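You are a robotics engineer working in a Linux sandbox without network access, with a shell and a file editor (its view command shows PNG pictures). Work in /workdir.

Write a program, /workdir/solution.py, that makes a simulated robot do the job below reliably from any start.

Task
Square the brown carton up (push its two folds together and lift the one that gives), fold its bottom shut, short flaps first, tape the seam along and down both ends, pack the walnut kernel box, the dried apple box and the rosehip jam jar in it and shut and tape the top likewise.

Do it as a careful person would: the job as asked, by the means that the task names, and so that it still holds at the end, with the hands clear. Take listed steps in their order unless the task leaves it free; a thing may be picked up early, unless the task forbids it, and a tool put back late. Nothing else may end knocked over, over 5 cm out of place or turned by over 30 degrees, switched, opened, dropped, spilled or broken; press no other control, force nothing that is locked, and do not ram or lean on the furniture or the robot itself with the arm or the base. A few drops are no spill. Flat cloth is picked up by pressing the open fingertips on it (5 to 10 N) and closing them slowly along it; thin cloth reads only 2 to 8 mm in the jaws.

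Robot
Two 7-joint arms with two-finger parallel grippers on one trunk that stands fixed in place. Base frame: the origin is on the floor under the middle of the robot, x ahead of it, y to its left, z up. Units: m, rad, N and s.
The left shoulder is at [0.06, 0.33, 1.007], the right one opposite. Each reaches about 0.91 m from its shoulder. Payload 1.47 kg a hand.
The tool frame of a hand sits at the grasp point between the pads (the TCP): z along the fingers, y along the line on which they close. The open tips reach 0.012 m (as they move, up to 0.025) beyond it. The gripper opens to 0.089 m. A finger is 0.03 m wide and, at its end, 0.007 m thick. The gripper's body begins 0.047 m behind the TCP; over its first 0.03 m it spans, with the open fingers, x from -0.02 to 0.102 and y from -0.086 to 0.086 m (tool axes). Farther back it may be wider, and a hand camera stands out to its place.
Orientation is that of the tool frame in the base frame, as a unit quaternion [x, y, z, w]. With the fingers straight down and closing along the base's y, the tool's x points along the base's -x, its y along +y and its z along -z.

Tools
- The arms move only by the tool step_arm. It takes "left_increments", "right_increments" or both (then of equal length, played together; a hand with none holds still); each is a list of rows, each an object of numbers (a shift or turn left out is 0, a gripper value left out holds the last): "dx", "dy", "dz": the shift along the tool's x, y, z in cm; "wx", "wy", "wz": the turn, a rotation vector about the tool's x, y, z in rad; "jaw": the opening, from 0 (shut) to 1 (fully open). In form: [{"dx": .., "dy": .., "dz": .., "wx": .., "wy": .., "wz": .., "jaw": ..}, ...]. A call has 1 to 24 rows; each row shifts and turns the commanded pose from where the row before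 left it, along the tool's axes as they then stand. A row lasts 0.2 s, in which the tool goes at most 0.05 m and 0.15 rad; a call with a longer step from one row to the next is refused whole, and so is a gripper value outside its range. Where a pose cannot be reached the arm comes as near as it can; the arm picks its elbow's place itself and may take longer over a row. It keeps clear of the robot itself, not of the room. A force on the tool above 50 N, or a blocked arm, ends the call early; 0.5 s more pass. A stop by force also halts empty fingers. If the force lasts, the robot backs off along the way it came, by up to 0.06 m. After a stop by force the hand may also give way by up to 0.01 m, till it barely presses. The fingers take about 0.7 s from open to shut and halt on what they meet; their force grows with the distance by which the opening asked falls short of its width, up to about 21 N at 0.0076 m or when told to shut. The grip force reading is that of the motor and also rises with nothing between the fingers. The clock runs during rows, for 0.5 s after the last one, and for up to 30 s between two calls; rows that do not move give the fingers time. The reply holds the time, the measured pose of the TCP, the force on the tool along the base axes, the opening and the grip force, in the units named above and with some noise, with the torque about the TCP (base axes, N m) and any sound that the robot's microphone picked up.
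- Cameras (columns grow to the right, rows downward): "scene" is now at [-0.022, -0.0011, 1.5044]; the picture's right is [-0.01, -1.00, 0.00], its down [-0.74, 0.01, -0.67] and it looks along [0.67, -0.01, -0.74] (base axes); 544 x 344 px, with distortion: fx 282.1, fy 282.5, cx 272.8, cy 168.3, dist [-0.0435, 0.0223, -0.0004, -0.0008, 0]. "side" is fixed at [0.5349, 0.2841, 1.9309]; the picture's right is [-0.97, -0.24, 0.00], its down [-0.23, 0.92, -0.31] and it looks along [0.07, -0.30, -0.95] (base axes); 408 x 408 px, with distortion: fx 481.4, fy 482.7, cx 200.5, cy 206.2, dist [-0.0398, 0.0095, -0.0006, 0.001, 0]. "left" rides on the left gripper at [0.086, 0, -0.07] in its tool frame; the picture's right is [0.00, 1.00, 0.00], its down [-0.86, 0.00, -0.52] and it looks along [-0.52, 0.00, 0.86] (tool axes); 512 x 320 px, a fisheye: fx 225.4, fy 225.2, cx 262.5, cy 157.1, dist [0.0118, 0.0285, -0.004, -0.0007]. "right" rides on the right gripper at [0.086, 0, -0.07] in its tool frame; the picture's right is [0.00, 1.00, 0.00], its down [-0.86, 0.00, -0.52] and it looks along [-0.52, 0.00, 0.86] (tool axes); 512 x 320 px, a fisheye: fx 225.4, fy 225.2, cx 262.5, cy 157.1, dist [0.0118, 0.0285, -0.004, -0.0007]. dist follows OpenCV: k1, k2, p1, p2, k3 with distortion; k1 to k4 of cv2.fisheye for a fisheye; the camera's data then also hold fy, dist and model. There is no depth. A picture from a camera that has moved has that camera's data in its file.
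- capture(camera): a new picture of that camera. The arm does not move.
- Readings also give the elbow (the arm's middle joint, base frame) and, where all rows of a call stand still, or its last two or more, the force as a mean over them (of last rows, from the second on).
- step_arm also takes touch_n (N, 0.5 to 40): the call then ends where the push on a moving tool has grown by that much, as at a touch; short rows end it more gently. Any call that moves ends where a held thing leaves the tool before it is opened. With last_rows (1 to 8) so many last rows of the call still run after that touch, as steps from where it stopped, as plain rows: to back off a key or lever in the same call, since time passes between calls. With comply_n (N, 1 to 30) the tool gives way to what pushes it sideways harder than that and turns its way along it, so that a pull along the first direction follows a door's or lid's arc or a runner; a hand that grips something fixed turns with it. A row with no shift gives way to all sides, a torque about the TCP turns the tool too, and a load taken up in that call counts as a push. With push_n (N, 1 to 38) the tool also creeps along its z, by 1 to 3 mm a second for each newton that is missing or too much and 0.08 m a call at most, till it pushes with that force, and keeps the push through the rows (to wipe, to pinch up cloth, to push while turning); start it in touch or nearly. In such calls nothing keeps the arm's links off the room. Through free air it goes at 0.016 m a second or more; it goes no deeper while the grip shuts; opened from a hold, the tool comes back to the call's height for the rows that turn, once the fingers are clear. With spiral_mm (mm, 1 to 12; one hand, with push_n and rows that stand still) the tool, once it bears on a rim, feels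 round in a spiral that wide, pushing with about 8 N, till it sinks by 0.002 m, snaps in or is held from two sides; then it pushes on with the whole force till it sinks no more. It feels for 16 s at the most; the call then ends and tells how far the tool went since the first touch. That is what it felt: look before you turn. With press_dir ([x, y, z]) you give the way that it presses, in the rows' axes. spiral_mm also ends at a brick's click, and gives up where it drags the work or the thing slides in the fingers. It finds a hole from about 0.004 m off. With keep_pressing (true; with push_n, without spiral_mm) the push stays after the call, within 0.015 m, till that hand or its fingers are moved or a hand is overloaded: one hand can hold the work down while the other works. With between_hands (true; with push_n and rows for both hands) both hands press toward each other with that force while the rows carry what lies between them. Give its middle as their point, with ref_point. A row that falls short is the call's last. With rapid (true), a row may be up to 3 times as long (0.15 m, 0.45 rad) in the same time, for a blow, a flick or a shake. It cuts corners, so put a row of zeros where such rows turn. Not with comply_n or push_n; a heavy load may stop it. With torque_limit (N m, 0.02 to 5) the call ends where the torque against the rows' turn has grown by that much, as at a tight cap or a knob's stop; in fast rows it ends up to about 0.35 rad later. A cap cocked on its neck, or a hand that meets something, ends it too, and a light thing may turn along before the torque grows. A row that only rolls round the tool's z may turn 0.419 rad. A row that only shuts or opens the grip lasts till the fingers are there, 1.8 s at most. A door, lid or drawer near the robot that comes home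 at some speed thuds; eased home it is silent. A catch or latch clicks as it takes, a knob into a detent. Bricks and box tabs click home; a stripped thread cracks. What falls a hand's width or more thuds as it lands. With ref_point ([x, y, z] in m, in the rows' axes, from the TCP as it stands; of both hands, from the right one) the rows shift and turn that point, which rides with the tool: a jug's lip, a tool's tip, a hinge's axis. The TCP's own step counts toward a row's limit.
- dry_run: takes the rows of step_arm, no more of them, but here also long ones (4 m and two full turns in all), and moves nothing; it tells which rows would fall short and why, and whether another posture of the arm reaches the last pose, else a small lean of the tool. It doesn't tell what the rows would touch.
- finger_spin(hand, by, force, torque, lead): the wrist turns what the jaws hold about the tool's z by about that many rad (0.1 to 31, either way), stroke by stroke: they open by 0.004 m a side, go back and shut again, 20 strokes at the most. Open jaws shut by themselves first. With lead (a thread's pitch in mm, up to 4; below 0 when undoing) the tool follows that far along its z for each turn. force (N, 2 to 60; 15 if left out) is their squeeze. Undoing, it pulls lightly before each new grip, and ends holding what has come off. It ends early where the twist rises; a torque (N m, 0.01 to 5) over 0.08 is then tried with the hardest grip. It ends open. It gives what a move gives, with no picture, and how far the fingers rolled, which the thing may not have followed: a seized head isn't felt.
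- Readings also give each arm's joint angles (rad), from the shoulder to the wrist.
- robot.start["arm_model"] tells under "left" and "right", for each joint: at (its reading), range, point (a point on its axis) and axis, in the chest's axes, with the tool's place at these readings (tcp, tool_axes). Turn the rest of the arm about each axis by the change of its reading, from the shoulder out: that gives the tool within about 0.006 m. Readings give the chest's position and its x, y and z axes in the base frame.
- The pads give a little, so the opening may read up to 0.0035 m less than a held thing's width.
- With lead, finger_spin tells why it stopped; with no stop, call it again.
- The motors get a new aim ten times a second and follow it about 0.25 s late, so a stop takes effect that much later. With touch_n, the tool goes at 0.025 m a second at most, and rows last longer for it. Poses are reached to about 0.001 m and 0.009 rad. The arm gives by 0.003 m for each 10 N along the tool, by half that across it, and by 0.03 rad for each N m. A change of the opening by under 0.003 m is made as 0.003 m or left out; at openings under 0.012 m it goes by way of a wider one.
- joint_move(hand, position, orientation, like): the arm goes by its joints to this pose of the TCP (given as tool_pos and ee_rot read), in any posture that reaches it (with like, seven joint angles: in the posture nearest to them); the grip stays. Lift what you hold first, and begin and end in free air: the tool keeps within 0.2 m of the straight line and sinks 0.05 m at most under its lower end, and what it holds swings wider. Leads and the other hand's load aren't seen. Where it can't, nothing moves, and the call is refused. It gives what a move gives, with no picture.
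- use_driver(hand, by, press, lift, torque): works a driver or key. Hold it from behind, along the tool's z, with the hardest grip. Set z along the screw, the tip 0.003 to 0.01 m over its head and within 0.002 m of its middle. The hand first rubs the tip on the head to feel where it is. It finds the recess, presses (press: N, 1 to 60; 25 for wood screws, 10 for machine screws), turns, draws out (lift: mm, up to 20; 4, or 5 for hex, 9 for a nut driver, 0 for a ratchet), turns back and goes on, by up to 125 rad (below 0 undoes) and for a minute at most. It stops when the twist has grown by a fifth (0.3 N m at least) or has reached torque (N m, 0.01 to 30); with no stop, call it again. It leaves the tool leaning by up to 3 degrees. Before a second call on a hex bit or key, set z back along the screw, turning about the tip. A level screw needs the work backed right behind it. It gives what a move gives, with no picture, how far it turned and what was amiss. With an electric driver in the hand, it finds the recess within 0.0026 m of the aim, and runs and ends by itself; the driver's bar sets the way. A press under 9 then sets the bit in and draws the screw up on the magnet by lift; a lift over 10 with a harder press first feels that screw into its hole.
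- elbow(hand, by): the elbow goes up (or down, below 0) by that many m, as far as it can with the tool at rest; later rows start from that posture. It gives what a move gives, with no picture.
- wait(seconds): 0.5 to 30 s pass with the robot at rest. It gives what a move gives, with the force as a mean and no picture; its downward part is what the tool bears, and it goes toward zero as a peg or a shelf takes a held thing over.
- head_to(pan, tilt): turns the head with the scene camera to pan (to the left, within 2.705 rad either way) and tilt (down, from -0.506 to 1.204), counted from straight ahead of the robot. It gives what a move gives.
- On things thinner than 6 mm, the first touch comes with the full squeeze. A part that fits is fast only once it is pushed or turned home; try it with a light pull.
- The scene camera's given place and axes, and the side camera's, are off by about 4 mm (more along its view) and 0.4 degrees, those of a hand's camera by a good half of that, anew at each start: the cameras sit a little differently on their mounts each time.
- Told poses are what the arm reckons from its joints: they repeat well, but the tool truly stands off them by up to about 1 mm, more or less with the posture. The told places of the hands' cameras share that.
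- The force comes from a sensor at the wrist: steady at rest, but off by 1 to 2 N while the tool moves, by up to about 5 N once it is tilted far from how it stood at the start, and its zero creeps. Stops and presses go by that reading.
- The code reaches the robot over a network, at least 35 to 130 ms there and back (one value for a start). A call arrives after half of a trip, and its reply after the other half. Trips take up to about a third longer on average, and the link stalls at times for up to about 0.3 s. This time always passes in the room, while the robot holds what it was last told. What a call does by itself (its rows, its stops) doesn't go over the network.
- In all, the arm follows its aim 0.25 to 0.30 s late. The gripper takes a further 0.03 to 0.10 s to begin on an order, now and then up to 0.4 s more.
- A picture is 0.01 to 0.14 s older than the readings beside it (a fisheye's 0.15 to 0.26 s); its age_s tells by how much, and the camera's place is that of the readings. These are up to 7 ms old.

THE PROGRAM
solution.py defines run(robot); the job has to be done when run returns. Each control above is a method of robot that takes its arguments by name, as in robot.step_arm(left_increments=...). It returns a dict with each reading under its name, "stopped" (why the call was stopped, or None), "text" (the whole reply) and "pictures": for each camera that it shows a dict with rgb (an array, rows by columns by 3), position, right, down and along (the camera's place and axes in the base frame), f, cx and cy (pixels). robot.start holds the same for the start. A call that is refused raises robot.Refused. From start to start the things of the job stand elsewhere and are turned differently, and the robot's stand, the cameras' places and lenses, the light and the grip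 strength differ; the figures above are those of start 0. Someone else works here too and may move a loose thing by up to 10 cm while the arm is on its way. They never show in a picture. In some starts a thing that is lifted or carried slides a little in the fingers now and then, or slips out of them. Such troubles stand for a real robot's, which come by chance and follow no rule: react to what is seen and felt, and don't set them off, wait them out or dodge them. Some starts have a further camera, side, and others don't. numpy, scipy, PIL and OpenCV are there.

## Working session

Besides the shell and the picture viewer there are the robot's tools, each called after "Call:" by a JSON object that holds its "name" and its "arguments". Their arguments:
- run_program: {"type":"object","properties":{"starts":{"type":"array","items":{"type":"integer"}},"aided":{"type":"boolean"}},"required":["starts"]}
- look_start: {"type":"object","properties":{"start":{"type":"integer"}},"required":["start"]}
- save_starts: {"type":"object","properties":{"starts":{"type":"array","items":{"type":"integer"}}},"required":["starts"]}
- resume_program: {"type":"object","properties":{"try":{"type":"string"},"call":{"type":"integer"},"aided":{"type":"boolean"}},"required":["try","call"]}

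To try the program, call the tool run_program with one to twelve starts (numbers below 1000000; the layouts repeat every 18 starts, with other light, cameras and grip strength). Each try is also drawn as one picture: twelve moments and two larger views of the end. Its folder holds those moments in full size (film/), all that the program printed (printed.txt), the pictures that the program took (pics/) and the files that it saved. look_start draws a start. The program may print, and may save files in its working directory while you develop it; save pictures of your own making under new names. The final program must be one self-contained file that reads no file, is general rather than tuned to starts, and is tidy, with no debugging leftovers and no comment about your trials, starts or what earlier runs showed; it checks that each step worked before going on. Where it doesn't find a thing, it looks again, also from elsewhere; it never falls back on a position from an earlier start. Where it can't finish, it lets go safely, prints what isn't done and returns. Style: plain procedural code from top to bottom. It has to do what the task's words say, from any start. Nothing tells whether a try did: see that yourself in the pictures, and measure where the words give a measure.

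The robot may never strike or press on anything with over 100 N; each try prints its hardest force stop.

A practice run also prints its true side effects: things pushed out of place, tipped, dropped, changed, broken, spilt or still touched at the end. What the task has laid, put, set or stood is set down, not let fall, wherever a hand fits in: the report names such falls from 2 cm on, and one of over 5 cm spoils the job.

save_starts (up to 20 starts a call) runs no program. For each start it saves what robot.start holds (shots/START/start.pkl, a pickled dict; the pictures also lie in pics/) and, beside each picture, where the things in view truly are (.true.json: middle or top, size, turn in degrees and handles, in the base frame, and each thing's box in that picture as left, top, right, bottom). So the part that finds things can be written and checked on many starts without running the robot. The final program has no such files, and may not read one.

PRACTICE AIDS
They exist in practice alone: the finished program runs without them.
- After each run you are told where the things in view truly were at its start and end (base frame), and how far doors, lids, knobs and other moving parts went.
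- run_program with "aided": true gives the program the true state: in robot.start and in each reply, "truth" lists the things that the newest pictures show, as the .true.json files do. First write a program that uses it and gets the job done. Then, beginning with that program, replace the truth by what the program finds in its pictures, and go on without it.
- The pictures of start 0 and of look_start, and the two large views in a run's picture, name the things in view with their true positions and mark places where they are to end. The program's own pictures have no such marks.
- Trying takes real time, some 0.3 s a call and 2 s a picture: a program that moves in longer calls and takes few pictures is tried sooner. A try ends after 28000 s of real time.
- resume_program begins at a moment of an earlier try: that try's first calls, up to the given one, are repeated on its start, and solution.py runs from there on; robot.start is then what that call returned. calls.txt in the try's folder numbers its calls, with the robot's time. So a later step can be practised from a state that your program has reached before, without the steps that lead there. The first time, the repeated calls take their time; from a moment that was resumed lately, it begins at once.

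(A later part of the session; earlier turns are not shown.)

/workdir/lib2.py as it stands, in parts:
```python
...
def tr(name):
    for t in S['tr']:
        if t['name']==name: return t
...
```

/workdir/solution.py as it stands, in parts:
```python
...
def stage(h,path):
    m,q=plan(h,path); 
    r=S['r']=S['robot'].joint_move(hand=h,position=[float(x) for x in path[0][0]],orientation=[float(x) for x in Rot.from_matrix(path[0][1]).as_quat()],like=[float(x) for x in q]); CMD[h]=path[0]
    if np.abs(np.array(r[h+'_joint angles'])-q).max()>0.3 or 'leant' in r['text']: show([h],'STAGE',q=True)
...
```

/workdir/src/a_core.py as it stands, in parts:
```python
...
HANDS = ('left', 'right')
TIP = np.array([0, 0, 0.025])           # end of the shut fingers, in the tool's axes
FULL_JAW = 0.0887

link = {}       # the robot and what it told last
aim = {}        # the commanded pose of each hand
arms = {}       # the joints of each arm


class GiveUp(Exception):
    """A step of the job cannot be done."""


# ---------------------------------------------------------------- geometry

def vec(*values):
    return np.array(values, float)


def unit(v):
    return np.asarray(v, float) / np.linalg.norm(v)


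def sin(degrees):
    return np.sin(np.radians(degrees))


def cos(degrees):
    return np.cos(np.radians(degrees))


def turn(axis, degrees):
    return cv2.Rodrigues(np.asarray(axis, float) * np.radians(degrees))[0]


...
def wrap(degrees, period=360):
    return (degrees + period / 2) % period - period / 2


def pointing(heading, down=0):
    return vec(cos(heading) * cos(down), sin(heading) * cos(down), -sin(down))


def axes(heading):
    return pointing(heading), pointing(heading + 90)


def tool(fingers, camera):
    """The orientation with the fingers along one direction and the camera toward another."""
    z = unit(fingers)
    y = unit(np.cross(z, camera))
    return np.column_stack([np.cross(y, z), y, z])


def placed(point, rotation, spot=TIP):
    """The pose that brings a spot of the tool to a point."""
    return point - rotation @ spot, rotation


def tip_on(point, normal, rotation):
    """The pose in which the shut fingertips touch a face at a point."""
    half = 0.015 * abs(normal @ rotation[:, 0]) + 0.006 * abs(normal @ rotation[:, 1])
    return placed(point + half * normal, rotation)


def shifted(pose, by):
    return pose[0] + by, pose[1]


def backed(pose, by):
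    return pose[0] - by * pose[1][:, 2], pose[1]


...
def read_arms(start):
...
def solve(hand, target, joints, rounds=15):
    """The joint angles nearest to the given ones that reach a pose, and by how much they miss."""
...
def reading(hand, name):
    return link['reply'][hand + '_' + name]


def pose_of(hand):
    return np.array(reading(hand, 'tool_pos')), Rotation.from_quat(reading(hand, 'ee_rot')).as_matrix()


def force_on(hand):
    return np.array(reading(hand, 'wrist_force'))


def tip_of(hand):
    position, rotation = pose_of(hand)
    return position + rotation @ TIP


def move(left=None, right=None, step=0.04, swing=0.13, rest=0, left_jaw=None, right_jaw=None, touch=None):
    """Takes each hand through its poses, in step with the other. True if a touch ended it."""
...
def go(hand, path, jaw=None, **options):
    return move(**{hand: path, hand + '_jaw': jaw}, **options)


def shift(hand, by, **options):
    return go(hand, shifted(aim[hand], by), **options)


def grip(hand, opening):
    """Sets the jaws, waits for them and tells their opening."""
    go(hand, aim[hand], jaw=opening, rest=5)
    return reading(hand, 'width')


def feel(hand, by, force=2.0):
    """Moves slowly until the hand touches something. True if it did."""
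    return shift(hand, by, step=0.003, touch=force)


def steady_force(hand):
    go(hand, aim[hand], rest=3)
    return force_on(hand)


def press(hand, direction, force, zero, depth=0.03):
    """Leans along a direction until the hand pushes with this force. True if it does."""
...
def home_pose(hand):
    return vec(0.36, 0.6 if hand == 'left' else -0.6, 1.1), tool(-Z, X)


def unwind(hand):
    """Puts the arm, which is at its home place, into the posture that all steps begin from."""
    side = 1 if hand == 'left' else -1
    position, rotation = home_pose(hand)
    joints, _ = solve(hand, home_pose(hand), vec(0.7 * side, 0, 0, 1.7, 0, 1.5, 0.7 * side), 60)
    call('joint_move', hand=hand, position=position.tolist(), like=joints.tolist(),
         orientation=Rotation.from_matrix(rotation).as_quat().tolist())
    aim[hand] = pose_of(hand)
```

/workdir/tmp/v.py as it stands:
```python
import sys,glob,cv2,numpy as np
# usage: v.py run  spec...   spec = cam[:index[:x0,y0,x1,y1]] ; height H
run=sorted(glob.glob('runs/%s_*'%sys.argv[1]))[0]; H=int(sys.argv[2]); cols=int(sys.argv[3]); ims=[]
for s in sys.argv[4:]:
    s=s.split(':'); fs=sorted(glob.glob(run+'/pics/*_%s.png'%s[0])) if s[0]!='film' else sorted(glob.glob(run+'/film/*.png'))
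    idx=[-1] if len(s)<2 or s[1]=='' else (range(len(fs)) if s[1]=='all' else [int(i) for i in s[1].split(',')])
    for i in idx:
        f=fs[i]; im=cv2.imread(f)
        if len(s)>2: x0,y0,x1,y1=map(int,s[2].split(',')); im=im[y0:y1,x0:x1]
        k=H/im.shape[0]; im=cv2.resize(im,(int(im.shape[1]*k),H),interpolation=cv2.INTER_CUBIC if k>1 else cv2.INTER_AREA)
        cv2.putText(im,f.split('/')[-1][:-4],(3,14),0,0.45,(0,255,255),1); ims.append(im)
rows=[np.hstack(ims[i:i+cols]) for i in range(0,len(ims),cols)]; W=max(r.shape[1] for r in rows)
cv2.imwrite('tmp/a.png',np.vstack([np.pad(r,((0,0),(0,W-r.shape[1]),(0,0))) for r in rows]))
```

View /workdir/tmp/a.png

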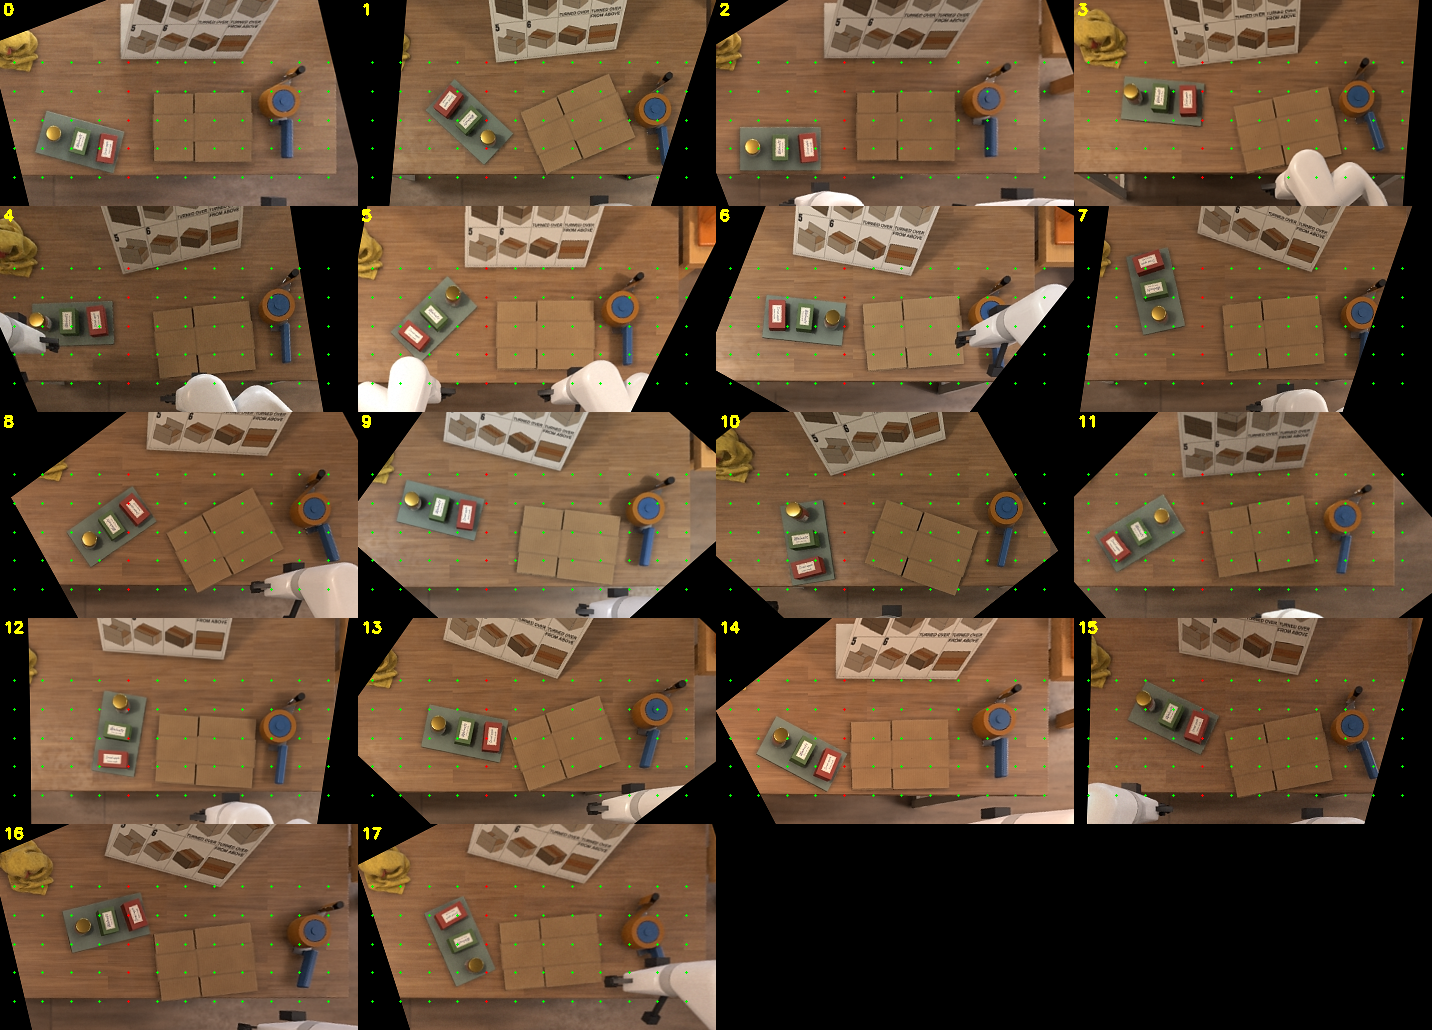

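```bash
cd /workdir; python3 - <<'E'
s=open('src/a_core.py').read()
s=s.replace("""    side = 1 if hand == 'left' else -1
    position, rotation = home_pose(hand)
    joints, _ = solve(hand, home_pose(hand), vec(0.7 * side, 0, 0, 1.7, 0, 1.5, 0.7 * side), 60)""","""    position, rotation = home_pose(hand)
    joints, _ = solve(hand, home_pose(hand), vec(-0.7, 0, 0, 1.7, 0, 1.5, -0.7), 60)""")
s=s.replace("""FULL_JAW = 0.0887
""","""FULL_JAW = 0.0887

TABLE = 0.74
LENGTH, WIDTH, HEIGHT, FLAP = 0.2, 0.143, 0.096, 0.07
WALL_SPAN = 0.14                        # a short wall, from crease to crease
BOTTOM_UP, UPRIGHT = 0.167, 0.098       # height of the upper creases over the table
BOARD = TABLE + 0.009
GOODS = {'walnut kernel box': (0.085, 0.052, 0.040),
         'dried apple box': (0.095, 0.055, 0.036),
         'rosehip jam jar': (0.052, 0.052, 0.064)}
ROLLER = np.array([0.195, 0.034, 0.003])    # the tape gun's roller, in the axes of the tool that holds it
ROLLER_RADIUS = 0.012
""")
open('src/a_core.py','w').write(s)
E
cat > src/c_job.py <<'E'


# ---------------------------------------------------------------- squaring the carton

def go_home(*hands):
    """Lifts the hands clear and parks them out of the head camera's view."""
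    paths = {}
    for hand in hands:
        position, rotation = aim[hand]
        paths[hand] = [(vec(position[0], position[1], max(position[2], 1.05)), rotation), home_pose(hand)]
    move(**paths, step=0.048, swing=0.145)
    for hand in hands:
        unwind(hand)


def fold_arc(angle, heading):
    """The way from the lower crease of the right wall to its upper one."""
    return WALL_SPAN * (Z * sin(angle) - axes(heading)[1] * cos(angle))


def push_folds(fold, heading, room):
    """Pushes the two folds together and lifts the right one. Tells where the left fold ends up."""
    ex, ey = axes(heading)
    left_spot, right_spot = vec(-0.008, 0.006, 0.025), vec(-0.008, -0.006, 0.025)
    left = placed(fold - 0.015 * ex + 0.005 * ey, tool(-Z - 0.16 * ey + 0.27 * ex, ex), left_spot)
    right = placed(fold - 0.015 * ex - (LENGTH + WALL_SPAN + 0.012) * ey,
                   tool(-Z - 0.09 * ey + 0.18 * ex, ex), right_spot)
    move([shifted(left, 0.2 * Z), shifted(left, 0.02 * Z)], [shifted(right, 0.2 * Z), shifted(right, 0.02 * Z)],
         left_jaw=0, right_jaw=0, rest=1)
    if not feel('left', -0.026 * Z) or tip_of('left')[2] > TABLE + 0.008:
        raise GiveUp('the left fingertips did not get down beside the fold')
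    if feel('right', -0.0135 * Z) or not feel('right', 0.04 * ey, 4):
        raise GiveUp('the right fingertips did not find the fold')
    left, right = aim['left'], aim['right']
    slide = -np.clip(0.14 - room, 0, 0.07) * ey

    def squeezed(angle, squeeze):
        along = slide * np.clip((angle - 22) / 30, 0, 1)
        lift = fold_arc(angle, heading) - fold_arc(2, heading)
        return shifted(left, along - squeeze / 2 * ey), shifted(right, along + lift + squeeze / 2 * ey)

    stages = [squeezed(*stage) for stage in ((3, 0.012), (5, 0.024), (8, 0.032), (14, 0.03), (22, 0.018),
                                             (32, 0.01), (42, 0.007), (52, 0.005))]
    move([stage[0] for stage in stages], [stage[1] for stage in stages], step=0.006, rest=3)
    if not 2 < (force_on('left') - force_on('right')) @ ey / 2 < 14:
        raise GiveUp('the fold did not give')
    foot = aim['left'][0] + aim['left'][1] @ left_spot
    go('left', placed(foot + 0.004 * Z, tool(-Z - 0.62 * ey + 0.2 * ex, ex), left_spot))
    go('right', [squeezed(angle, 0.004)[1] for angle in (62, 72, 78)], step=0.01, rest=1)
    go('right', [shifted(right, slide + fold_arc(angle, heading) - fold_arc(2, heading))
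                 for angle in (65, 50, 35, 22)], step=0.015)
    position, rotation = pose_of('left')
    fold = fold + ey * ((position + rotation @ left_spot - fold) @ ey)
    move(shifted(aim['left'], 0.02 * ey + 0.16 * Z), shifted(aim['right'], -0.015 * ey))
    return fold


def overbend_walls(fold, heading):
    """Pins the lowest flap and leans the walls far past square, so that they spring back to it."""
    ex, ey = axes(heading)
    toe = vec(-0.015, 0, 0.025)
    pin = placed(fold - 0.11 * ey - (HEIGHT / 2 + FLAP - 0.019) * ex + 0.013 * Z,
                 tool(pointing(heading - 15, 28), Z), toe)
    before = shifted(pin, -0.05 * ex)
    go('left', [shifted(before, 0.1 * Z - 0.02 * ex + 0.05 * ey), before], jaw=0.012)
    go('left', pin, step=0.02)
    if not feel('left', -0.02 * Z, 3):
        raise GiveUp('the lowest flap was not found')
    shift('left', -0.009 * Z - 0.004 * ex, step=0.003, rest=1)
    crease = fold - LENGTH * ey - 0.005 * ex + 0.003 * Z

    def leaning(angle):
        lean = np.interp(angle, [30, 100], [0, 22])
        below = np.interp(angle, [80, 110], [0, 1])
        point = crease + fold_arc(angle, heading) * (1 - 0.09 * below) - 0.006 * (1 - below) * Z
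        normal = -ey * sin(angle) - Z * cos(angle)
        return placed(point + 0.003 * normal, tool(-Z * cos(lean) + ey * sin(lean) + 0.15 * ex, ex),
                      vec(0, -0.006, 0.025))

    zero = steady_force('right')
    go('right', [shifted(leaning(22), -0.015 * ey)] + [leaning(angle) for angle in range(30, 131, 10)],
       step=0.015, rest=3)
    for angle in range(133, 146, 3):
        go('right', leaning(angle), rest=3)
        if np.linalg.norm(force_on('right') - zero) > 10:
            break
    go('right', [leaning(angle) for angle in range(130, 59, -10)], step=0.02)
    shift('right', -0.03 * ey + 0.06 * Z)
    go('left', [shifted(pin, 0.004 * Z), before], step=0.02)


def stand_carton(middle, heading, spot, spot_heading):
    """Takes the lying tube by its uppermost flap and stands it, bottom up, at the work spot."""
    ex, ey = axes(heading)
    reach = HEIGHT / 2 + FLAP - 0.01
    pinch = middle + WIDTH / 2 * Z - reach * ex + 0.02 * ey, tool(pointing(heading - 45), -ex)
    go('left', [shifted(backed(pinch, 0.09), -0.02 * ex), backed(pinch, 0.05)], jaw=0.04)
    go('left', pinch, step=0.02)
    if not 0.002 < grip('left', 0) < 0.007:
        raise GiveUp('the flap was missed')
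    ex, ey = axes(spot_heading)
    swing = turn(Z, spot_heading - heading)
    end = spot + (reach + HEIGHT / 2 + FLAP) * Z + WIDTH / 2 * ex + 0.02 * ey
    path = []
    for part in np.linspace(0, 1, 7):
        position = pinch[0] + (end - pinch[0]) * part ** 2
        position[2] = TABLE + 0.025 + 0.228 * sin(90 * part) + WIDTH * cos(90 * part)
        path.append((position, turn(Z, (spot_heading - heading) * part ** 2)
                     @ turn(axes(heading)[1], 90 * part) @ pinch[1]))
    go('left', path, step=0.02, swing=0.09)
    shift('left', -0.012 * Z, rest=2)
    feel('left', -0.025 * Z, 1.5)
    grip('left', 0.035)
    go('left', backed(aim['left'], 0.08))


# ---------------------------------------------------------------- folding the flaps

def flap_point(hinge, inward, angle, radius):
    """A point on a flap's outer face and that face's normal. The angle counts inward from upright."""
    normal = Z * sin(angle) - inward * cos(angle)
    return hinge + radius * (inward * sin(angle) + Z * cos(angle)) + 0.0015 * normal, normal


def fold_short_flaps(top, heading):
    """Pushes both short flaps in at once, a little past level."""
    ex, ey = axes(heading)

    def pushing(side, angle):
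        lean = np.interp(angle, [0, 90], [35, 27]) if side > 0 else 8
        rotation = tool(-Z * cos(lean) - side * ey * sin(lean) + 0.12 * ex, ex)
        return tip_on(*flap_point(top + side * LENGTH / 2 * ey - 0.004 * Z, -side * ey, angle, 0.057), rotation)

    move(*[[shifted(pushing(side, -22), 0.06 * Z), pushing(side, -22)] for side in (1, -1)], left_jaw=0, right_jaw=0)
    move(*[[pushing(side, angle) for angle in range(-15, 106, 15)] for side in (1, -1)], step=0.015, rest=2)
    move(*[[pushing(side, angle) for angle in (85, 65, 45)] for side in (1, -1)], step=0.02)
    move(shifted(aim['left'], 0.05 * Z + 0.1 * ey), shifted(aim['right'], 0.05 * Z))


def fold_long_flaps(top, heading, near_angle):
    """Folds both long flaps over the short ones and ends with the left fingertips holding the seam."""
    ex, ey = axes(heading)
    near, far = top - WIDTH / 2 * ex, top + WIDTH / 2 * ex

    def twisting(angle, along=0.095):
        outward = ex * sin(angle) + Z * cos(angle)
        return near + 0.056 * outward + along * ey, tool(-ey, outward)

    def drawing(angle):
        lean = np.interp(angle, [0, 80], [16, 0])
        rotation = tool(-Z * cos(lean) + ex * sin(lean) + 0.1 * ey, ex)
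        return tip_on(*flap_point(far - 0.025 * ey, -ex, angle, np.interp(angle, [40, 90], [0.058, 0.052])), rotation)

    def closing(angle):
        point, normal = flap_point(near + 0.06 * ey, ex, angle, 0.058)
        return tip_on(point, normal, tool(pointing(heading - 90, 55), ex))

    holding = top + 0.028 * ex + 0.01 * Z, tool(-Z, ex)
    move(twisting(near_angle, 0.2), shifted(holding, 0.065 * Z), left_jaw=0.04, right_jaw=FULL_JAW, rest=2)
    go('right', holding, step=0.015)
    go('left', twisting(near_angle), step=0.02)
    if not 0.002 < grip('left', 0) < 0.007:
        raise GiveUp('the long flap was missed')
    go('left', [twisting(angle) for angle in np.linspace(near_angle, 62, 9)], step=0.02, swing=0.08)
    shift('right', 0.085 * Z)
    go('right', [shifted(drawing(-25), 0.04 * Z), drawing(-25)], jaw=0, step=0.025)
    go('right', [drawing(angle) for angle in range(-15, 91, 15)], step=0.015)
    shift('right', -0.002 * Z)
    go('left', [twisting(50), twisting(38)], step=0.01)
    grip('left', 0.022)
    go('left', twisting(38, 0.15), step=0.02)
    go('left', [shifted(closing(15), 0.04 * ey + 0.04 * Z), closing(15)], jaw=0)
    zero = steady_force('left')
    go('left', [closing(angle) for angle in range(30, 91, 15)], step=0.015)
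    go('left', tip_on(top + 0.06 * ey - 0.002 * Z, Z, aim['left'][1]), step=0.008, rest=3)
    if not press('left', -Z, 13, zero):
        raise GiveUp('the long flaps are not held down')
    shift('right', 0.08 * Z)
    return zero


# ---------------------------------------------------------------- taping

def take_gun(handle, heading):
    hold = handle, tool(-Z + 0.0 * X, pointing(heading))
    go('right', [shifted(hold, 0.2 * Z), shifted(hold, 0.06 * Z)], jaw=0.055)
    go('right', hold, step=0.02)
    if not 0.018 < grip('right', 0) < 0.026:
        raise GiveUp('the tape gun was missed')
    shift('right', 0.12 * Z, step=0.025)
    return hold


def gun_pose(point, slope, heading, roller):
    """The pose that has the roller at a point and the handle rising at a slope along the seam."""
    ex, ey = axes(heading)
    return placed(point, tool(ex, -ey * cos(slope) - Z * sin(slope)), roller)


def rolling(top, heading, roller, along, height, facing, slope, force):
    """The pose that presses the roller on the carton's outline; facing 0 is the right wall, 180 the left."""
    ey = axes(heading)[1]
    normal = Z * sin(facing) - ey * cos(facing)
    position, rotation = gun_pose(top + along * ey + height * Z + ROLLER_RADIUS * normal, slope, heading, roller)
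    lever = unit(rotation @ roller)
    lengthwise = lever * (lever @ normal)
    return position - force * (0.0007 * lengthwise + 0.0022 * (normal - lengthwise)), rotation


def tape_seam(top, heading, roller, hold_zero):
    """Rolls the tape up the right wall, along the seam and down the left wall, and cuts it."""
    ex, ey = axes(heading)
    end, face, tail = LENGTH / 2 + 0.002, 0.002, -0.062
    top = top.copy()

    def roll(*places, **options):
        go('right', [rolling(top, heading, roller, *place) for place in places], **options)

    def settle(place, zero):
        normal = Z * sin(place[2]) - ey * cos(place[2])
        for _ in range(6):
            missing = place[4] - (force_on('right') - zero) @ normal
            note('settle', place, force_on('right') - zero, reading('right', 'width'))
            if abs(missing) < 0.15 * place[4]:
                return
            top[:] -= normal * np.clip(0.0012 * missing * (0.5 if place[2] == 90 else 1), -0.004, 0.004)
            roll(place, step=0.004, rest=3)
        raise GiveUp('the roller does not bear on the carton')

    start = rolling(top, heading, roller, -end - 0.03, tail, 0, 125, 0)
    go('right', [gun_pose(vec(0.72, -0.62, 0.95), 45, heading, roller), shifted(start, 0.1 * Z - 0.05 * ey), start], rest=3)
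    zero = steady_force('right')
    roll((-end, tail, 0, 125, 4.5), step=0.005, rest=3)
    settle((-end, tail, 0, 125, 4.5), zero)
    for height in (-0.04, -0.015):
        roll((-end, height, 0, 125, 4.5), step=0.006, rest=3)
        settle((-end, height, 0, 125, 4.5), zero)
    for facing in (0, 20, 45, 70, 90):
        roll((-end, face, facing, 125 - facing / 4, 4.5 + facing / 40), step=0.005, rest=3)
        note('corner', facing, force_on('right') - zero, reading('right', 'width'))
    for along, slope in ((-0.08, 95), (-0.045, 90), (-0.005, 90)):
        roll((along, face, 90, slope, 9), step=0.008, rest=3)
        settle((along, face, 90, slope, 9), zero)
    aside = tip_on(top + 0.052 * ex + 0.02 * ey, Z, tool(pointing(heading - 130, 45), ex))
    go('left', [shifted(aim['left'], 0.025 * Z), shifted(aside, 0.015 * Z + 0.02 * ey), shifted(aside, 0.012 * Z)], step=0.02)
    hold_zero = steady_force('left')
    go('left', shifted(aside, -0.004 * Z), step=0.005, rest=3)
    if not press('left', -Z, 15, hold_zero):
        raise GiveUp('the carton is not held down')
    for along, slope in ((0.04, 80), (0.085, 60)):
        roll((along, face, 90, slope, 8), step=0.008, rest=3)
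        settle((along, face, 90, slope, 8), zero)
    for facing in (90, 110, 135, 160, 180):
        roll((end, face, facing, 55 - (facing - 90) * 0.28, 6.5 - (facing - 90) / 45), step=0.005, rest=3)
        note('corner', facing, force_on('right') - zero, reading('right', 'width'))
    for height in (-0.012, -0.035, tail):
        roll((end, height, 180, 30, 4.5), step=0.006, rest=3)
        settle((end, height, 180, 30, 4.5), zero)
    roll((end + 0.008, tail, 180, 30, 0), step=0.006)
    for away, slope in ((0.008, 50), (0.012, 68), (0.03, 70), (0.06, 70), (0.09, 70)):
        roll((end + away, tail, 180, slope, 0), step=0.01, rest=1)
        note('cut', away, slope, force_on('right') - zero)
        if 'snap' in link['reply']['text']:
            break
    else:
        raise GiveUp('the tape was not cut')
    go('left', [shifted(aim['left'], 0.04 * Z), shifted(aim['left'], 0.15 * Z + 0.2 * Y)])
    roll((end + 0.07, 0.06, 180, 80, 0), (-end - 0.08, 0.07, 180, 90, 0))
    go('right', gun_pose(vec(0.72, -0.62, 0.95), 45, heading, roller))


def put_gun_back(hold):
    go('right', [shifted(hold, 0.14 * Z), shifted(hold, 0.012 * Z)], step=0.03, rest=2)
    feel('right', -0.02 * Z, 3.5)
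    grip('right', 0.055)
    shift('right', 0.15 * Z)
E
cat > src/dbg.py <<'E'


# ================================================================ DEBUG
import pickle
np.set_printoptions(precision=4, suppress=True, linewidth=200)
TR = {}
def note(*a):
    def f(x):
        if isinstance(x, (np.ndarray, list, tuple)): return '[' + ' '.join(f(y) for y in x) + ']'
        if isinstance(x, (float, np.floating)): return ('%.4f' if abs(x) < 0.1 else '%.3f' if abs(x) < 1.3 else '%.1f') % x
        return str(x)
    print('#%d' % link.get('n', 0), *[f(x) for x in a])
_call = call
def call(name, **k):
    import traceback
    r = _call(name, **k); link['n'] = link.get('n', 0) + 1
    who = '/'.join('%s:%d' % (f.name, f.lineno) for f in traceback.extract_stack()[:-1] if f.name not in ('call', 'move', 'go', 'shift', 'run', '<module>') and 'solution' in f.filename)[-60:]
    known = ('time_s', 'left_', 'right_', 'chest', 'head', 'picture', 'scene', 'side', 'left', 'right:', 'truth')
    odd = [l[:170] for l in r['text'].split('\n') if l and (not l.startswith(known) or 'hand' in l[:12]) and 'allow a turn' not in l and 'as was asked' not in l]
    if name != 'capture':
        big = max(np.linalg.norm(r[h + '_wrist_force']) for h in HANDS)
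        if odd or big > 22: note('!!', who, name, *odd, 'F', np.round(r['left_wrist_force']), np.round(r['right_wrist_force']))
        with open('trace.txt', 'a') as o:
            o.write('%d t%.0f %s | %s\n' % (link['n'], r['time_s'], who, ' | '.join('%s F%s w%.4f q%s' % (np.round(r[h + '_tool_pos'], 3).tolist(), r[h + '_wrist_force'], r[h + '_width'], np.round(r[h + '_joint angles'], 1).tolist()) for h in HANDS)))
    for t in r.get('truth', []) if name == 'capture' else []: TR[t['name']] = t
    return r
def truth(*need, cams=('scene', 'side', 'left', 'right')):
    TR.clear()
    for cam in cams:
        try: call('capture', camera=cam)
        except link['robot'].Refused: continue
        if all(n in TR for n in need): break
    return TR
C = 'brown carton'
def state(tag=''):
    T = truth(C, C + ' back wall')
    th = [t['now'] for n, t in T.items() if n.endswith(('left wall', 'right wall'))] or [180 - T[C + ' back wall']['now']]
    note(tag, 'th', float(th[0]), T[C]['centre'], 'yaw', T[C]['yaw'], 'tilt', T[C]['tilt'], ' '.join('%s=%.0f' % (''.join(w[0] for w in n.split()[2:4]), t['now']) for n, t in sorted(T.items()) if 'flap' in n and abs(t['now']) > 1.5))
def t_heading(near=0): return near + wrap(TR[C]['yaw'] + 90 - near, 180)
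def t_flat():
    T = truth(C); h = t_heading(); p = np.array(T[C]['centre']) + 0.1 * axes(h)[1]; p[2] = TABLE
    return p, h
def t_middle(near=0):
    state(); return (np.array(TR[C]['centre']) + TR[C + ' back wall']['centre']) / 2, t_heading(near)
def t_top():
    c, h = t_middle(45); return c + 0.048 * Z, h
def t_gun():
    g = truth('blue tape gun')['blue tape gun']; u, v = axes(g['yaw']); p = np.array(g['centre']) - 0.054 * u - 0.019 * v; p[2] = 0.772
    return p, g['yaw']
def begin(robot):
    link.update(robot=robot, reply=robot.start)
    read_arms(robot.start if 'arm_model' in robot.start else pickle.load(open('/workdir/shots/0/start.pkl', 'rb')))
    aim.update({hand: pose_of(hand) for hand in HANDS})
def start_up():
    move(*[(home_pose(hand)[0], aim[hand][1]) for hand in HANDS])
    for hand in HANDS: unwind(hand)
    call('head_to', pan=-0.2, tilt=0.85)
SPOT = vec(0.605, -0.195, TABLE)
E
cat > src/t.py <<'E'
def run(robot):
    begin(robot)
    try:
        start_up()
        fold, h = t_flat()
        fold = push_folds(fold, h, 0.13); state('pushed'); note(fold)
        overbend_walls(fold, h); 
        stand_carton(*t_middle(), SPOT, 45)
        fold_short_flaps(*t_top())
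        z = fold_long_flaps(*t_top(), 0); state('folded')
    except GiveUp as e:
        note('GIVEUP', e); state()
E
cat > b.sh <<'E'
cd /workdir; cat src/a_core.py src/b_see.py src/c_job.py src/dbg.py src/t.py > solution.py 2>/dev/null; python3 -m py_compile solution.py
E
touch src/b_see.py; sh b.sh
```

```text
(no output)
```

Call:
{"name": "run_program", "arguments": {"starts": [0], "aided": true}}

```text
start 0: the program ran to its end; ended at 78 s after 37 calls; force stops 0; side effects: none; picture: runs/038_start0/film.png
truly, at the start (base frame, m): brown carton middle [0.674, -0.18, 0.742], turned -90.0 degrees; walnut kernel box middle [0.626, 0.177, 0.769], turned -15.0 degrees; brown carton inside top [0.632, -0.18, 0.813], turned -90.0 degrees; dried apple box middle [0.601, 0.085, 0.767], turned -10.0 degrees; rosehip jam jar middle [0.65, 0.266, 0.781], turned -5.0 degrees; brown carton left bottom flap middle [0.595, -0.15, 0.748], turned to 0.0 degrees (shut 90.0, open 0.0); brown carton front bottom flap middle [0.591, -0.18, 0.742], turned to 0.0 degrees (shut 90.0, open 0.0); brown carton back bottom flap middle [0.591, -0.32, 0.751], turned to 0.0 degrees (shut 90.0, open 0.0); brown carton left wall middle [0.674, -0.15, 0.748], turned to 2.0 degrees (shut 90.0, open 0.0); brown carton back wall middle [0.674, -0.32, 0.751], turned to 178.0 degrees (shut 90.0, open 0.0)
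truly, at the end (base frame, m): brown carton middle [0.687, -0.18, 0.742], turned -95.0 degrees; walnut kernel box middle [0.626, 0.177, 0.769], turned -15.0 degrees; brown carton inside top [0.645, -0.176, 0.814], turned -95.0 degrees; dried apple box middle [0.601, 0.085, 0.767], turned -10.0 degrees; rosehip jam jar middle [0.65, 0.266, 0.781], turned -5.0 degrees; brown carton back bottom flap middle [0.592, -0.299, 0.803], turned to 0.0 degrees (shut 90.0, open 0.0); brown carton left bottom flap middle [0.61, -0.136, 0.774], turned to -0.1 degrees (shut 90.0, open 0.0); brown carton front bottom flap middle [0.603, -0.172, 0.742], turned to -0.0 degrees (shut 90.0, open 0.0); brown carton back wall middle [0.675, -0.307, 0.803], turned to 156.0 degrees (shut 90.0, open 0.0); brown carton right bottom flap middle [0.592, -0.336, 0.77], turned to -0.0 degrees (shut 90.0, open 0.0); brown carton left wall middle [0.69, -0.143, 0.774], turned to 24.0 degrees (shut 90.0, open 0.0); brown carton right wall middle [0.672, -0.344, 0.77], turned to 24.0 degrees (shut 90.0, open 0.0); brown carton back top flap middle [0.759, -0.314, 0.803], turned to 0.0 degrees (shut 90.0, open 0.0); brown carton right top flap middle [0.751, -0.351, 0.77], turned to -0.0 degrees (shut 90.0, open 0.0); blue tape gun middle [0.719, -0.51, 0.769], turned 0.0 degrees; brown carton left top flap middle [0.77, -0.15, 0.774], turned to 0.0 degrees (shut 90.0, open 0.0)
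truly, parts that move: brown carton left bottom flap turns from 90 (shut) to 0 (open) degrees: 0 at the start, -0.1 to 0 on the way, -0.1 at the end; brown carton front bottom flap turns from 90 (shut) to 0 (open) degrees: 0 at the start, 0 to 0 on the way, -0 at the end; brown carton back bottom flap turns from 90 (shut) to 0 (open) degrees: 0 at the start, 0 to 0 on the way, 0 at the end; brown carton left wall turns from 90 (shut) to 0 (open) degrees: 2 at the start, 2 to 81.2 on the way, 24 at the end; brown carton back wall turns from 90 (shut) to 0 (open) degrees: 178 at the start, 98.9 to 178 on the way, 156 at the end; brown carton left top flap turns from 90 (shut) to 0 (open) degrees: 0 at the start, 0 to 0 on the way, 0 at the end; brown carton back top flap turns from 90 (shut) to 0 (open) degrees: 0 at the start, 0 to 0 on the way, 0 at the end; brown carton front top flap turns from 90 (shut) to 0 (open) degrees: 0 at the start, 0 to 0.1 on the way, 0.1 at the end
#17 pushed th 22.5 [0.674 -0.183 0.742] yaw -90.0 tilt 0 
#17 [0.674 -0.0854 0.740]
#33  th 24.0 [0.687 -0.180 0.742] yaw -95.0 tilt 0 
#36 GIVEUP the flap was missed
#37  th 24.0 [0.687 -0.180 0.742] yaw -95.0 tilt 0
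```

```bash
cd /workdir; ls runs/038_start0; cut -c1-230 runs/038_start0/trace.txt | sed -n '4,32p' | sed 's/ q\[[^]]*\]//g'
```

```text
calls.txt
film
film.png
pics
printed.txt
solution.py
trace.txt
4 t12 start_up:620 | [0.36, 0.6, 1.1] F[0.2, -0.1, -0.1] w0.0887 | [0.36, -0.6, 1.1] F[0.2, -0.2, 0.1] w0.0887
6 t18 push_folds:315 | [0.661, -0.064, 0.784] F[-0.1, 0.1, -0.5] w0.0000 | [0.661, -0.433, 0.787] F[0.0, 0.4, 0.2] w0.0000
7 t18 push_folds:315 | [0.661, -0.064, 0.784] F[-0.1, 0.0, -0.5] w0.0000 | [0.661, -0.433, 0.787] F[0.2, 0.2, 0.1] w0.0000
8 t21 push_folds:317/feel:251 | [0.661, -0.064, 0.768] F[0.2, 0.1, 0.3] w0.0000 | [0.661, -0.433, 0.787] F[-0.2, 0.4, 0.1] w0.0000
9 t22 push_folds:319/feel:251 | [0.661, -0.064, 0.768] F[-0.5, 0.3, 0.5] w0.0000 | [0.662, -0.433, 0.774] F[0.0, 0.4, 0.3] w0.0000
10 t25 push_folds:319/feel:251 | [0.662, -0.063, 0.768] F[-0.3, 1.3, 0.1] w0.0000 | [0.661, -0.416, 0.774] F[0.0, -0.6, 0.1] w0.0000
11 t30 push_folds:331 | [0.663, -0.072, 0.768] F[0.1, 5.1, 0.1] w0.0000 | [0.662, -0.376, 0.876] F[0.0, -4.1, 1.3] w0.0000
12 t32 push_folds:331 | [0.664, -0.072, 0.768] F[0.0, 4.3, 0.3] w0.0000 | [0.662, -0.372, 0.881] F[0.1, -3.1, 0.8] w0.0000
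13 t33 push_folds:335 | [0.664, -0.066, 0.765] F[-0.5, 5.2, -0.6] w0.0000 | [0.662, -0.372, 0.881] F[-0.3, -3.4, 1.9] w0.0000
14 t36 push_folds:336 | [0.664, -0.067, 0.765] F[0.2, 3.6, -1.2] w0.0000 | [0.661, -0.314, 0.908] F[0.1, -1.9, 2.5] w0.0000
15 t39 push_folds:337 | [0.665, -0.067, 0.767] F[0.0, 2.4, 2.3] w0.0000 | [0.661, -0.417, 0.823] F[0.2, -2.7, 1.5] w0.0000
16 t40 push_folds:341 | [0.664, -0.047, 0.925] F[0.3, 0.2, -0.4] w0.0000 | [0.661, -0.431, 0.822] F[0.2, 0.2, -0.1] w0.0000
18 t43 overbend_walls:352 | [0.51, -0.193, 0.778] F[-0.2, 0.1, -0.2] w0.0119 | [0.661, -0.431, 0.822] F[0.1, 0.3, 0.2] w0.0000
19 t45 overbend_walls:353 | [0.56, -0.192, 0.778] F[0.1, 0.4, -0.7] w0.0119 | [0.661, -0.431, 0.822] F[-0.1, 0.3, -0.1] w0.0000
20 t46 overbend_walls:354/feel:251 | [0.561, -0.192, 0.768] F[0.1, 0.2, 0.1] w0.0119 | [0.661, -0.431, 0.822] F[0.2, 0.4, -0.1] w0.0000
21 t48 overbend_walls:356 | [0.56, -0.192, 0.767] F[1.5, 2.4, 8.3] w0.0119 | [0.661, -0.431, 0.822] F[0.1, 0.6, -0.3] w0.0000
22 t50 overbend_walls:367/steady_force:255 | [0.56, -0.192, 0.767] F[1.3, 2.4, 8.1] w0.0119 | [0.661, -0.431, 0.822] F[0.0, 0.5, 0.0] w0.0000
23 t55 overbend_walls:368 | [0.56, -0.192, 0.767] F[1.4, 2.3, 8.4] w0.0119 | [0.664, -0.22, 0.863] F[0.0, -0.3, -0.4] w0.0000
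24 t56 overbend_walls:368 | [0.56, -0.192, 0.767] F[1.1, 2.3, 8.3] w0.0119 | [0.664, -0.22, 0.863] F[-0.1, -0.6, -0.6] w0.0000
25 t58 overbend_walls:371 | [0.56, -0.192, 0.767] F[1.3, 2.2, 8.2] w0.0119 | [0.665, -0.215, 0.859] F[-0.3, -0.7, -0.7] w0.0000
26 t59 overbend_walls:371 | [0.56, -0.192, 0.767] F[1.3, 2.3, 8.4] w0.0119 | [0.665, -0.211, 0.855] F[-0.2, -0.7, -0.4] w0.0000
27 t60 overbend_walls:371 | [0.56, -0.192, 0.767] F[1.1, 2.0, 8.3] w0.0119 | [0.665, -0.206, 0.85] F[-0.3, -0.7, -0.8] w0.0000
28 t62 overbend_walls:371 | [0.56, -0.192, 0.767] F[1.2, 2.1, 8.3] w0.0119 | [0.665, -0.201, 0.845] F[-0.2, -0.3, -0.4] w0.0000
29 t63 overbend_walls:371 | [0.56, -0.192, 0.767] F[1.2, 2.2, 8.3] w0.0119 | [0.665, -0.197, 0.84] F[-0.1, -0.5, -0.8] w0.0000
30 t67 overbend_walls:374 | [0.56, -0.192, 0.767] F[0.9, 2.4, 8.4] w0.0119 | [0.665, -0.368, 0.881] F[-0.3, -0.3, -0.2] w0.0000
31 t68 overbend_walls:375 | [0.56, -0.192, 0.767] F[1.1, 2.3, 8.8] w0.0119 | [0.665, -0.397, 0.941] F[0.1, 0.0, -0.7] w0.0000
32 t70 overbend_walls:376 | [0.51, -0.191, 0.778] F[0.3, 0.3, -0.4] w0.0119 | [0.665, -0.398, 0.941] F[0.0, 0.0, -0.8] w0.0000
34 t74 stand_carton:384 | [0.542, -0.176, 0.844] F[-0.4, 1.4, -0.8] w0.0400 | [0.665, -0.398, 0.941] F[0.1, -0.2, -0.3] w0.0000
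35 t75 stand_carton:385 | [0.574, -0.215, 0.844] F[-0.1, 1.2, -0.9] w0.0400 | [0.665, -0.398, 0.941] F[0.0, -0.1, -0.4] w0.0000
```

```bash
cd /workdir; python3 - <<'E'
s=open('src/c_job.py').read()
s=s.replace("""    go('right', [shifted(leaning(22), -0.015 * ey)] + [leaning(angle) for angle in range(30, 131, 10)],""","""    go('right', [shifted(leaning(20), -0.015 * ey)] + [leaning(angle) for angle in range(20, 131, 10)],""")
s=s.replace("- 0.006 * (1 - below) * Z","- 0.007 * (1 - below) * Z")
open('src/c_job.py','w').write(s)
E
cat > tr.sh <<'E'
# usage: tr.sh RUN from to [q]
f=$(ls -d /workdir/runs/$1_*)/trace.txt
if [ -n "$4" ]; then awk -v a=$2 -v b=$3 '$1>=a&&$1<=b' $f; else awk -v a=$2 -v b=$3 '$1>=a&&$1<=b' $f | sed 's/ q\[[^]]*\]//g'; fi | sed 's/, / /g; s/\b0\./\./g'
E
sh b.sh
```

```text
(no output)
```

Call:
{"name": "run_program", "arguments": {"starts": [0], "aided": true}}

```text
start 0: the program ran to its end; ended at 78 s after 37 calls; force stops 0; side effects: none; picture: runs/039_start0/film.png
truly, at the start (base frame, m): brown carton middle [0.674, -0.18, 0.742], turned -90.0 degrees; walnut kernel box middle [0.626, 0.177, 0.769], turned -15.0 degrees; brown carton inside top [0.632, -0.18, 0.813], turned -90.0 degrees; dried apple box middle [0.601, 0.085, 0.767], turned -10.0 degrees; rosehip jam jar middle [0.65, 0.266, 0.781], turned -5.0 degrees; brown carton left bottom flap middle [0.595, -0.15, 0.748], turned to 0.0 degrees (shut 90.0, open 0.0); brown carton front bottom flap middle [0.591, -0.18, 0.742], turned to 0.0 degrees (shut 90.0, open 0.0); brown carton back bottom flap middle [0.591, -0.32, 0.751], turned to 0.0 degrees (shut 90.0, open 0.0); brown carton left wall middle [0.674, -0.15, 0.748], turned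 to 2.0 degrees (shut 90.0, open 0.0); brown carton back wall middle [0.674, -0.32, 0.751], turned to 178.0 degrees (shut 90.0, open 0.0)
truly, at the end (base frame, m): brown carton middle [0.685, -0.179, 0.742], turned -95.0 degrees; walnut kernel box middle [0.626, 0.177, 0.769], turned -15.0 degrees; brown carton inside top [0.643, -0.175, 0.814], turned -95.0 degrees; dried apple box middle [0.601, 0.085, 0.767], turned -10.0 degrees; rosehip jam jar middle [0.65, 0.266, 0.781], turned -5.0 degrees; brown carton back bottom flap middle [0.59, -0.295, 0.81], turned to 0.0 degrees (shut 90.0, open 0.0); brown carton left bottom flap middle [0.609, -0.133, 0.778], turned to -0.0 degrees (shut 90.0, open 0.0); brown carton front bottom flap middle [0.602, -0.171, 0.742], turned to -0.0 degrees (shut 90.0, open 0.0); brown carton back wall middle [0.674, -0.303, 0.81], turned to 152.5 degrees (shut 90.0, open 0.0); brown carton right bottom flap middle [0.591, -0.334, 0.774], turned to -0.0 degrees (shut 90.0, open 0.0); brown carton left wall middle [0.689, -0.141, 0.778], turned to 27.5 degrees (shut 90.0, open 0.0); brown carton right wall middle [0.67, -0.342, 0.774], turned to 27.5 degrees (shut 90.0, open 0.0); brown carton back top flap middle [0.757, -0.311, 0.81], turned to 0.0 degrees (shut 90.0, open 0.0); brown carton right top flap middle [0.75, -0.349, 0.774], turned to -0.0 degrees (shut 90.0, open 0.0); blue tape gun middle [0.719, -0.51, 0.769], turned 0.0 degrees; brown carton left top flap middle [0.768, -0.148, 0.778], turned to 0.0 degrees (shut 90.0, open 0.0)
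truly, parts that move: brown carton left bottom flap turns from 90 (shut) to 0 (open) degrees: 0 at the start, 0 to 0 on the way, -0 at the end; brown carton front bottom flap turns from 90 (shut) to 0 (open) degrees: 0 at the start, 0 to 0 on the way, -0 at the end; brown carton back bottom flap turns from 90 (shut) to 0 (open) degrees: 0 at the start, 0 to 0 on the way, 0 at the end; brown carton left wall turns from 90 (shut) to 0 (open) degrees: 2 at the start, 2 to 81.2 on the way, 27.5 at the end; brown carton back wall turns from 90 (shut) to 0 (open) degrees: 178 at the start, 98.9 to 178 on the way, 152.5 at the end; brown carton left top flap turns from 90 (shut) to 0 (open) degrees: 0 at the start, 0 to 0 on the way, 0 at the end; brown carton back top flap turns from 90 (shut) to 0 (open) degrees: 0 at the start, 0 to 0 on the way, 0 at the end; brown carton front top flap turns from 90 (shut) to 0 (open) degrees: 0 at the start, 0 to 0.1 on the way, 0.1 at the end
#17 pushed th 22.5 [0.674 -0.183 0.742] yaw -90.0 tilt 0 
#17 [0.674 -0.0854 0.740]
#33  th 28.2 [0.685 -0.179 0.742] yaw -95.0 tilt 0 
#36 GIVEUP the flap was missed
#37  th 27.5 [0.685 -0.179 0.742] yaw -95.0 tilt 0
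```

```bash
cd /workdir; ls runs/039_start0/film; python3 tmp/v.py 039 300 3 film:4,5,6,7,8,9
```

```text
00_0s.png
01_7s.png
02_18s.png
03_25s.png
04_30s.png
05_41s.png
06_47s.png
07_61s.png
08_68s.png
09_71s.png
10_78s.png
11_78s.png
```

View /workdir/tmp/a.png

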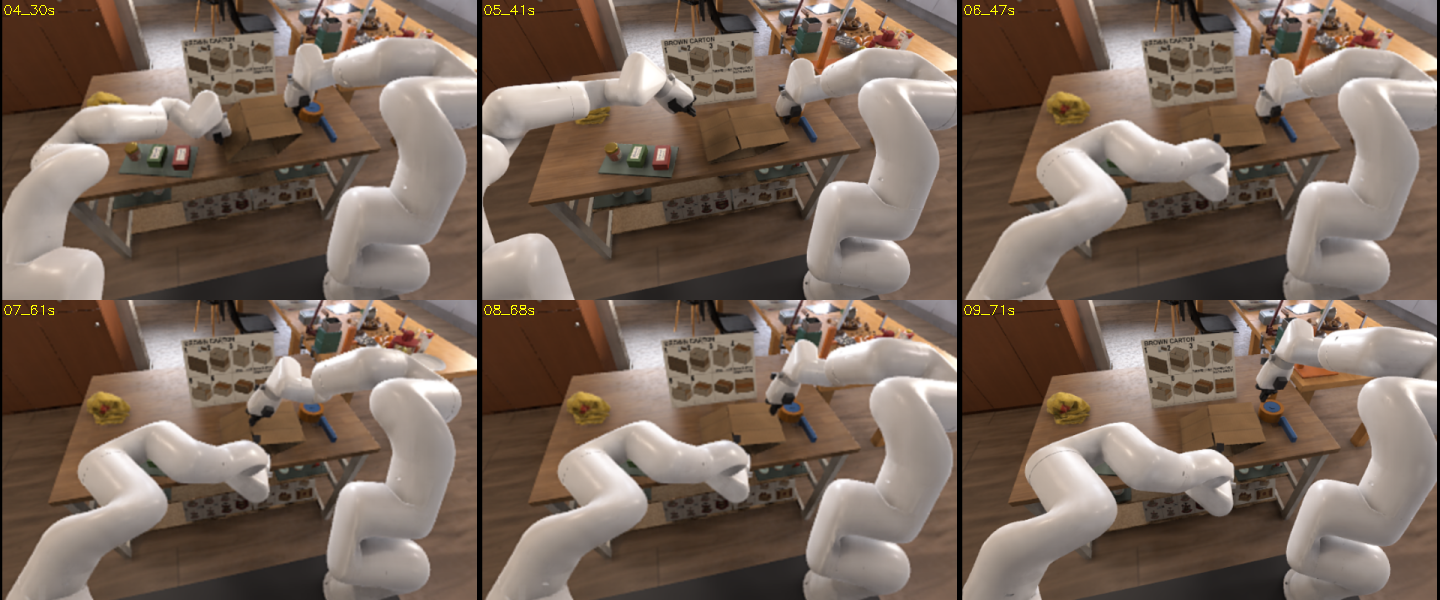

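```bash
cd /workdir; python3 - <<'E'
s=open('src/c_job.py').read()
s=s.replace("tool(-Z - 0.62 * ey + 0.2 * ex, ex), left_spot))","tool(-Z - 0.7 * ey + 0.2 * ex, ex), left_spot))")
s=s.replace("for angle in (62, 72, 78)]","for angle in (62, 72, 80, 85)]")
s=s.replace("for angle in (65, 50, 35, 22)], step=0.015)","for angle in (70, 55, 40, 25)], step=0.015)")
s=s.replace("""    pin = placed(fold - 0.11 * ey - (HEIGHT / 2 + FLAP - 0.019) * ex + 0.013 * Z,
                 tool(pointing(heading - 15, 28), Z), toe)""","""    pin = placed(fold - 0.125 * ey - (HEIGHT / 2 + FLAP - 0.015) * ex + 0.009 * Z,
                 tool(pointing(heading - 15, 28), Z), toe)""")
s=s.replace("""    shift('left', -0.009 * Z - 0.004 * ex, step=0.003, rest=1)
    crease =""","""    pinning = shifted(aim['left'], -0.009 * Z - 0.004 * ex)
    crease =""")
s=s.replace("""    zero = steady_force('right')
    go('right', [shifted(leaning(20), -0.015 * ey)] + [leaning(angle) for angle in range(20, 131, 10)],
       step=0.015, rest=3)""","""    move(pinning, shifted(leaning(23), -0.014 * ey), step=0.01, rest=3)
    zero = force_on('right')
    if not feel('right', 0.035 * ey, 3):
        raise GiveUp('the upper fold was not found')
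    found = aim['right'][0] - leaning(26)[0] + 0.003 * ey
    go('left', pinning, step=0.003)
    go('right', [shifted(leaning(angle), found * max(0, 1.3 - angle / 80)) for angle in range(30, 131, 10)],
       step=0.015, rest=3)""")
open('src/c_job.py','w').write(s)
E
sh b.sh
```

```text
(no output)
```

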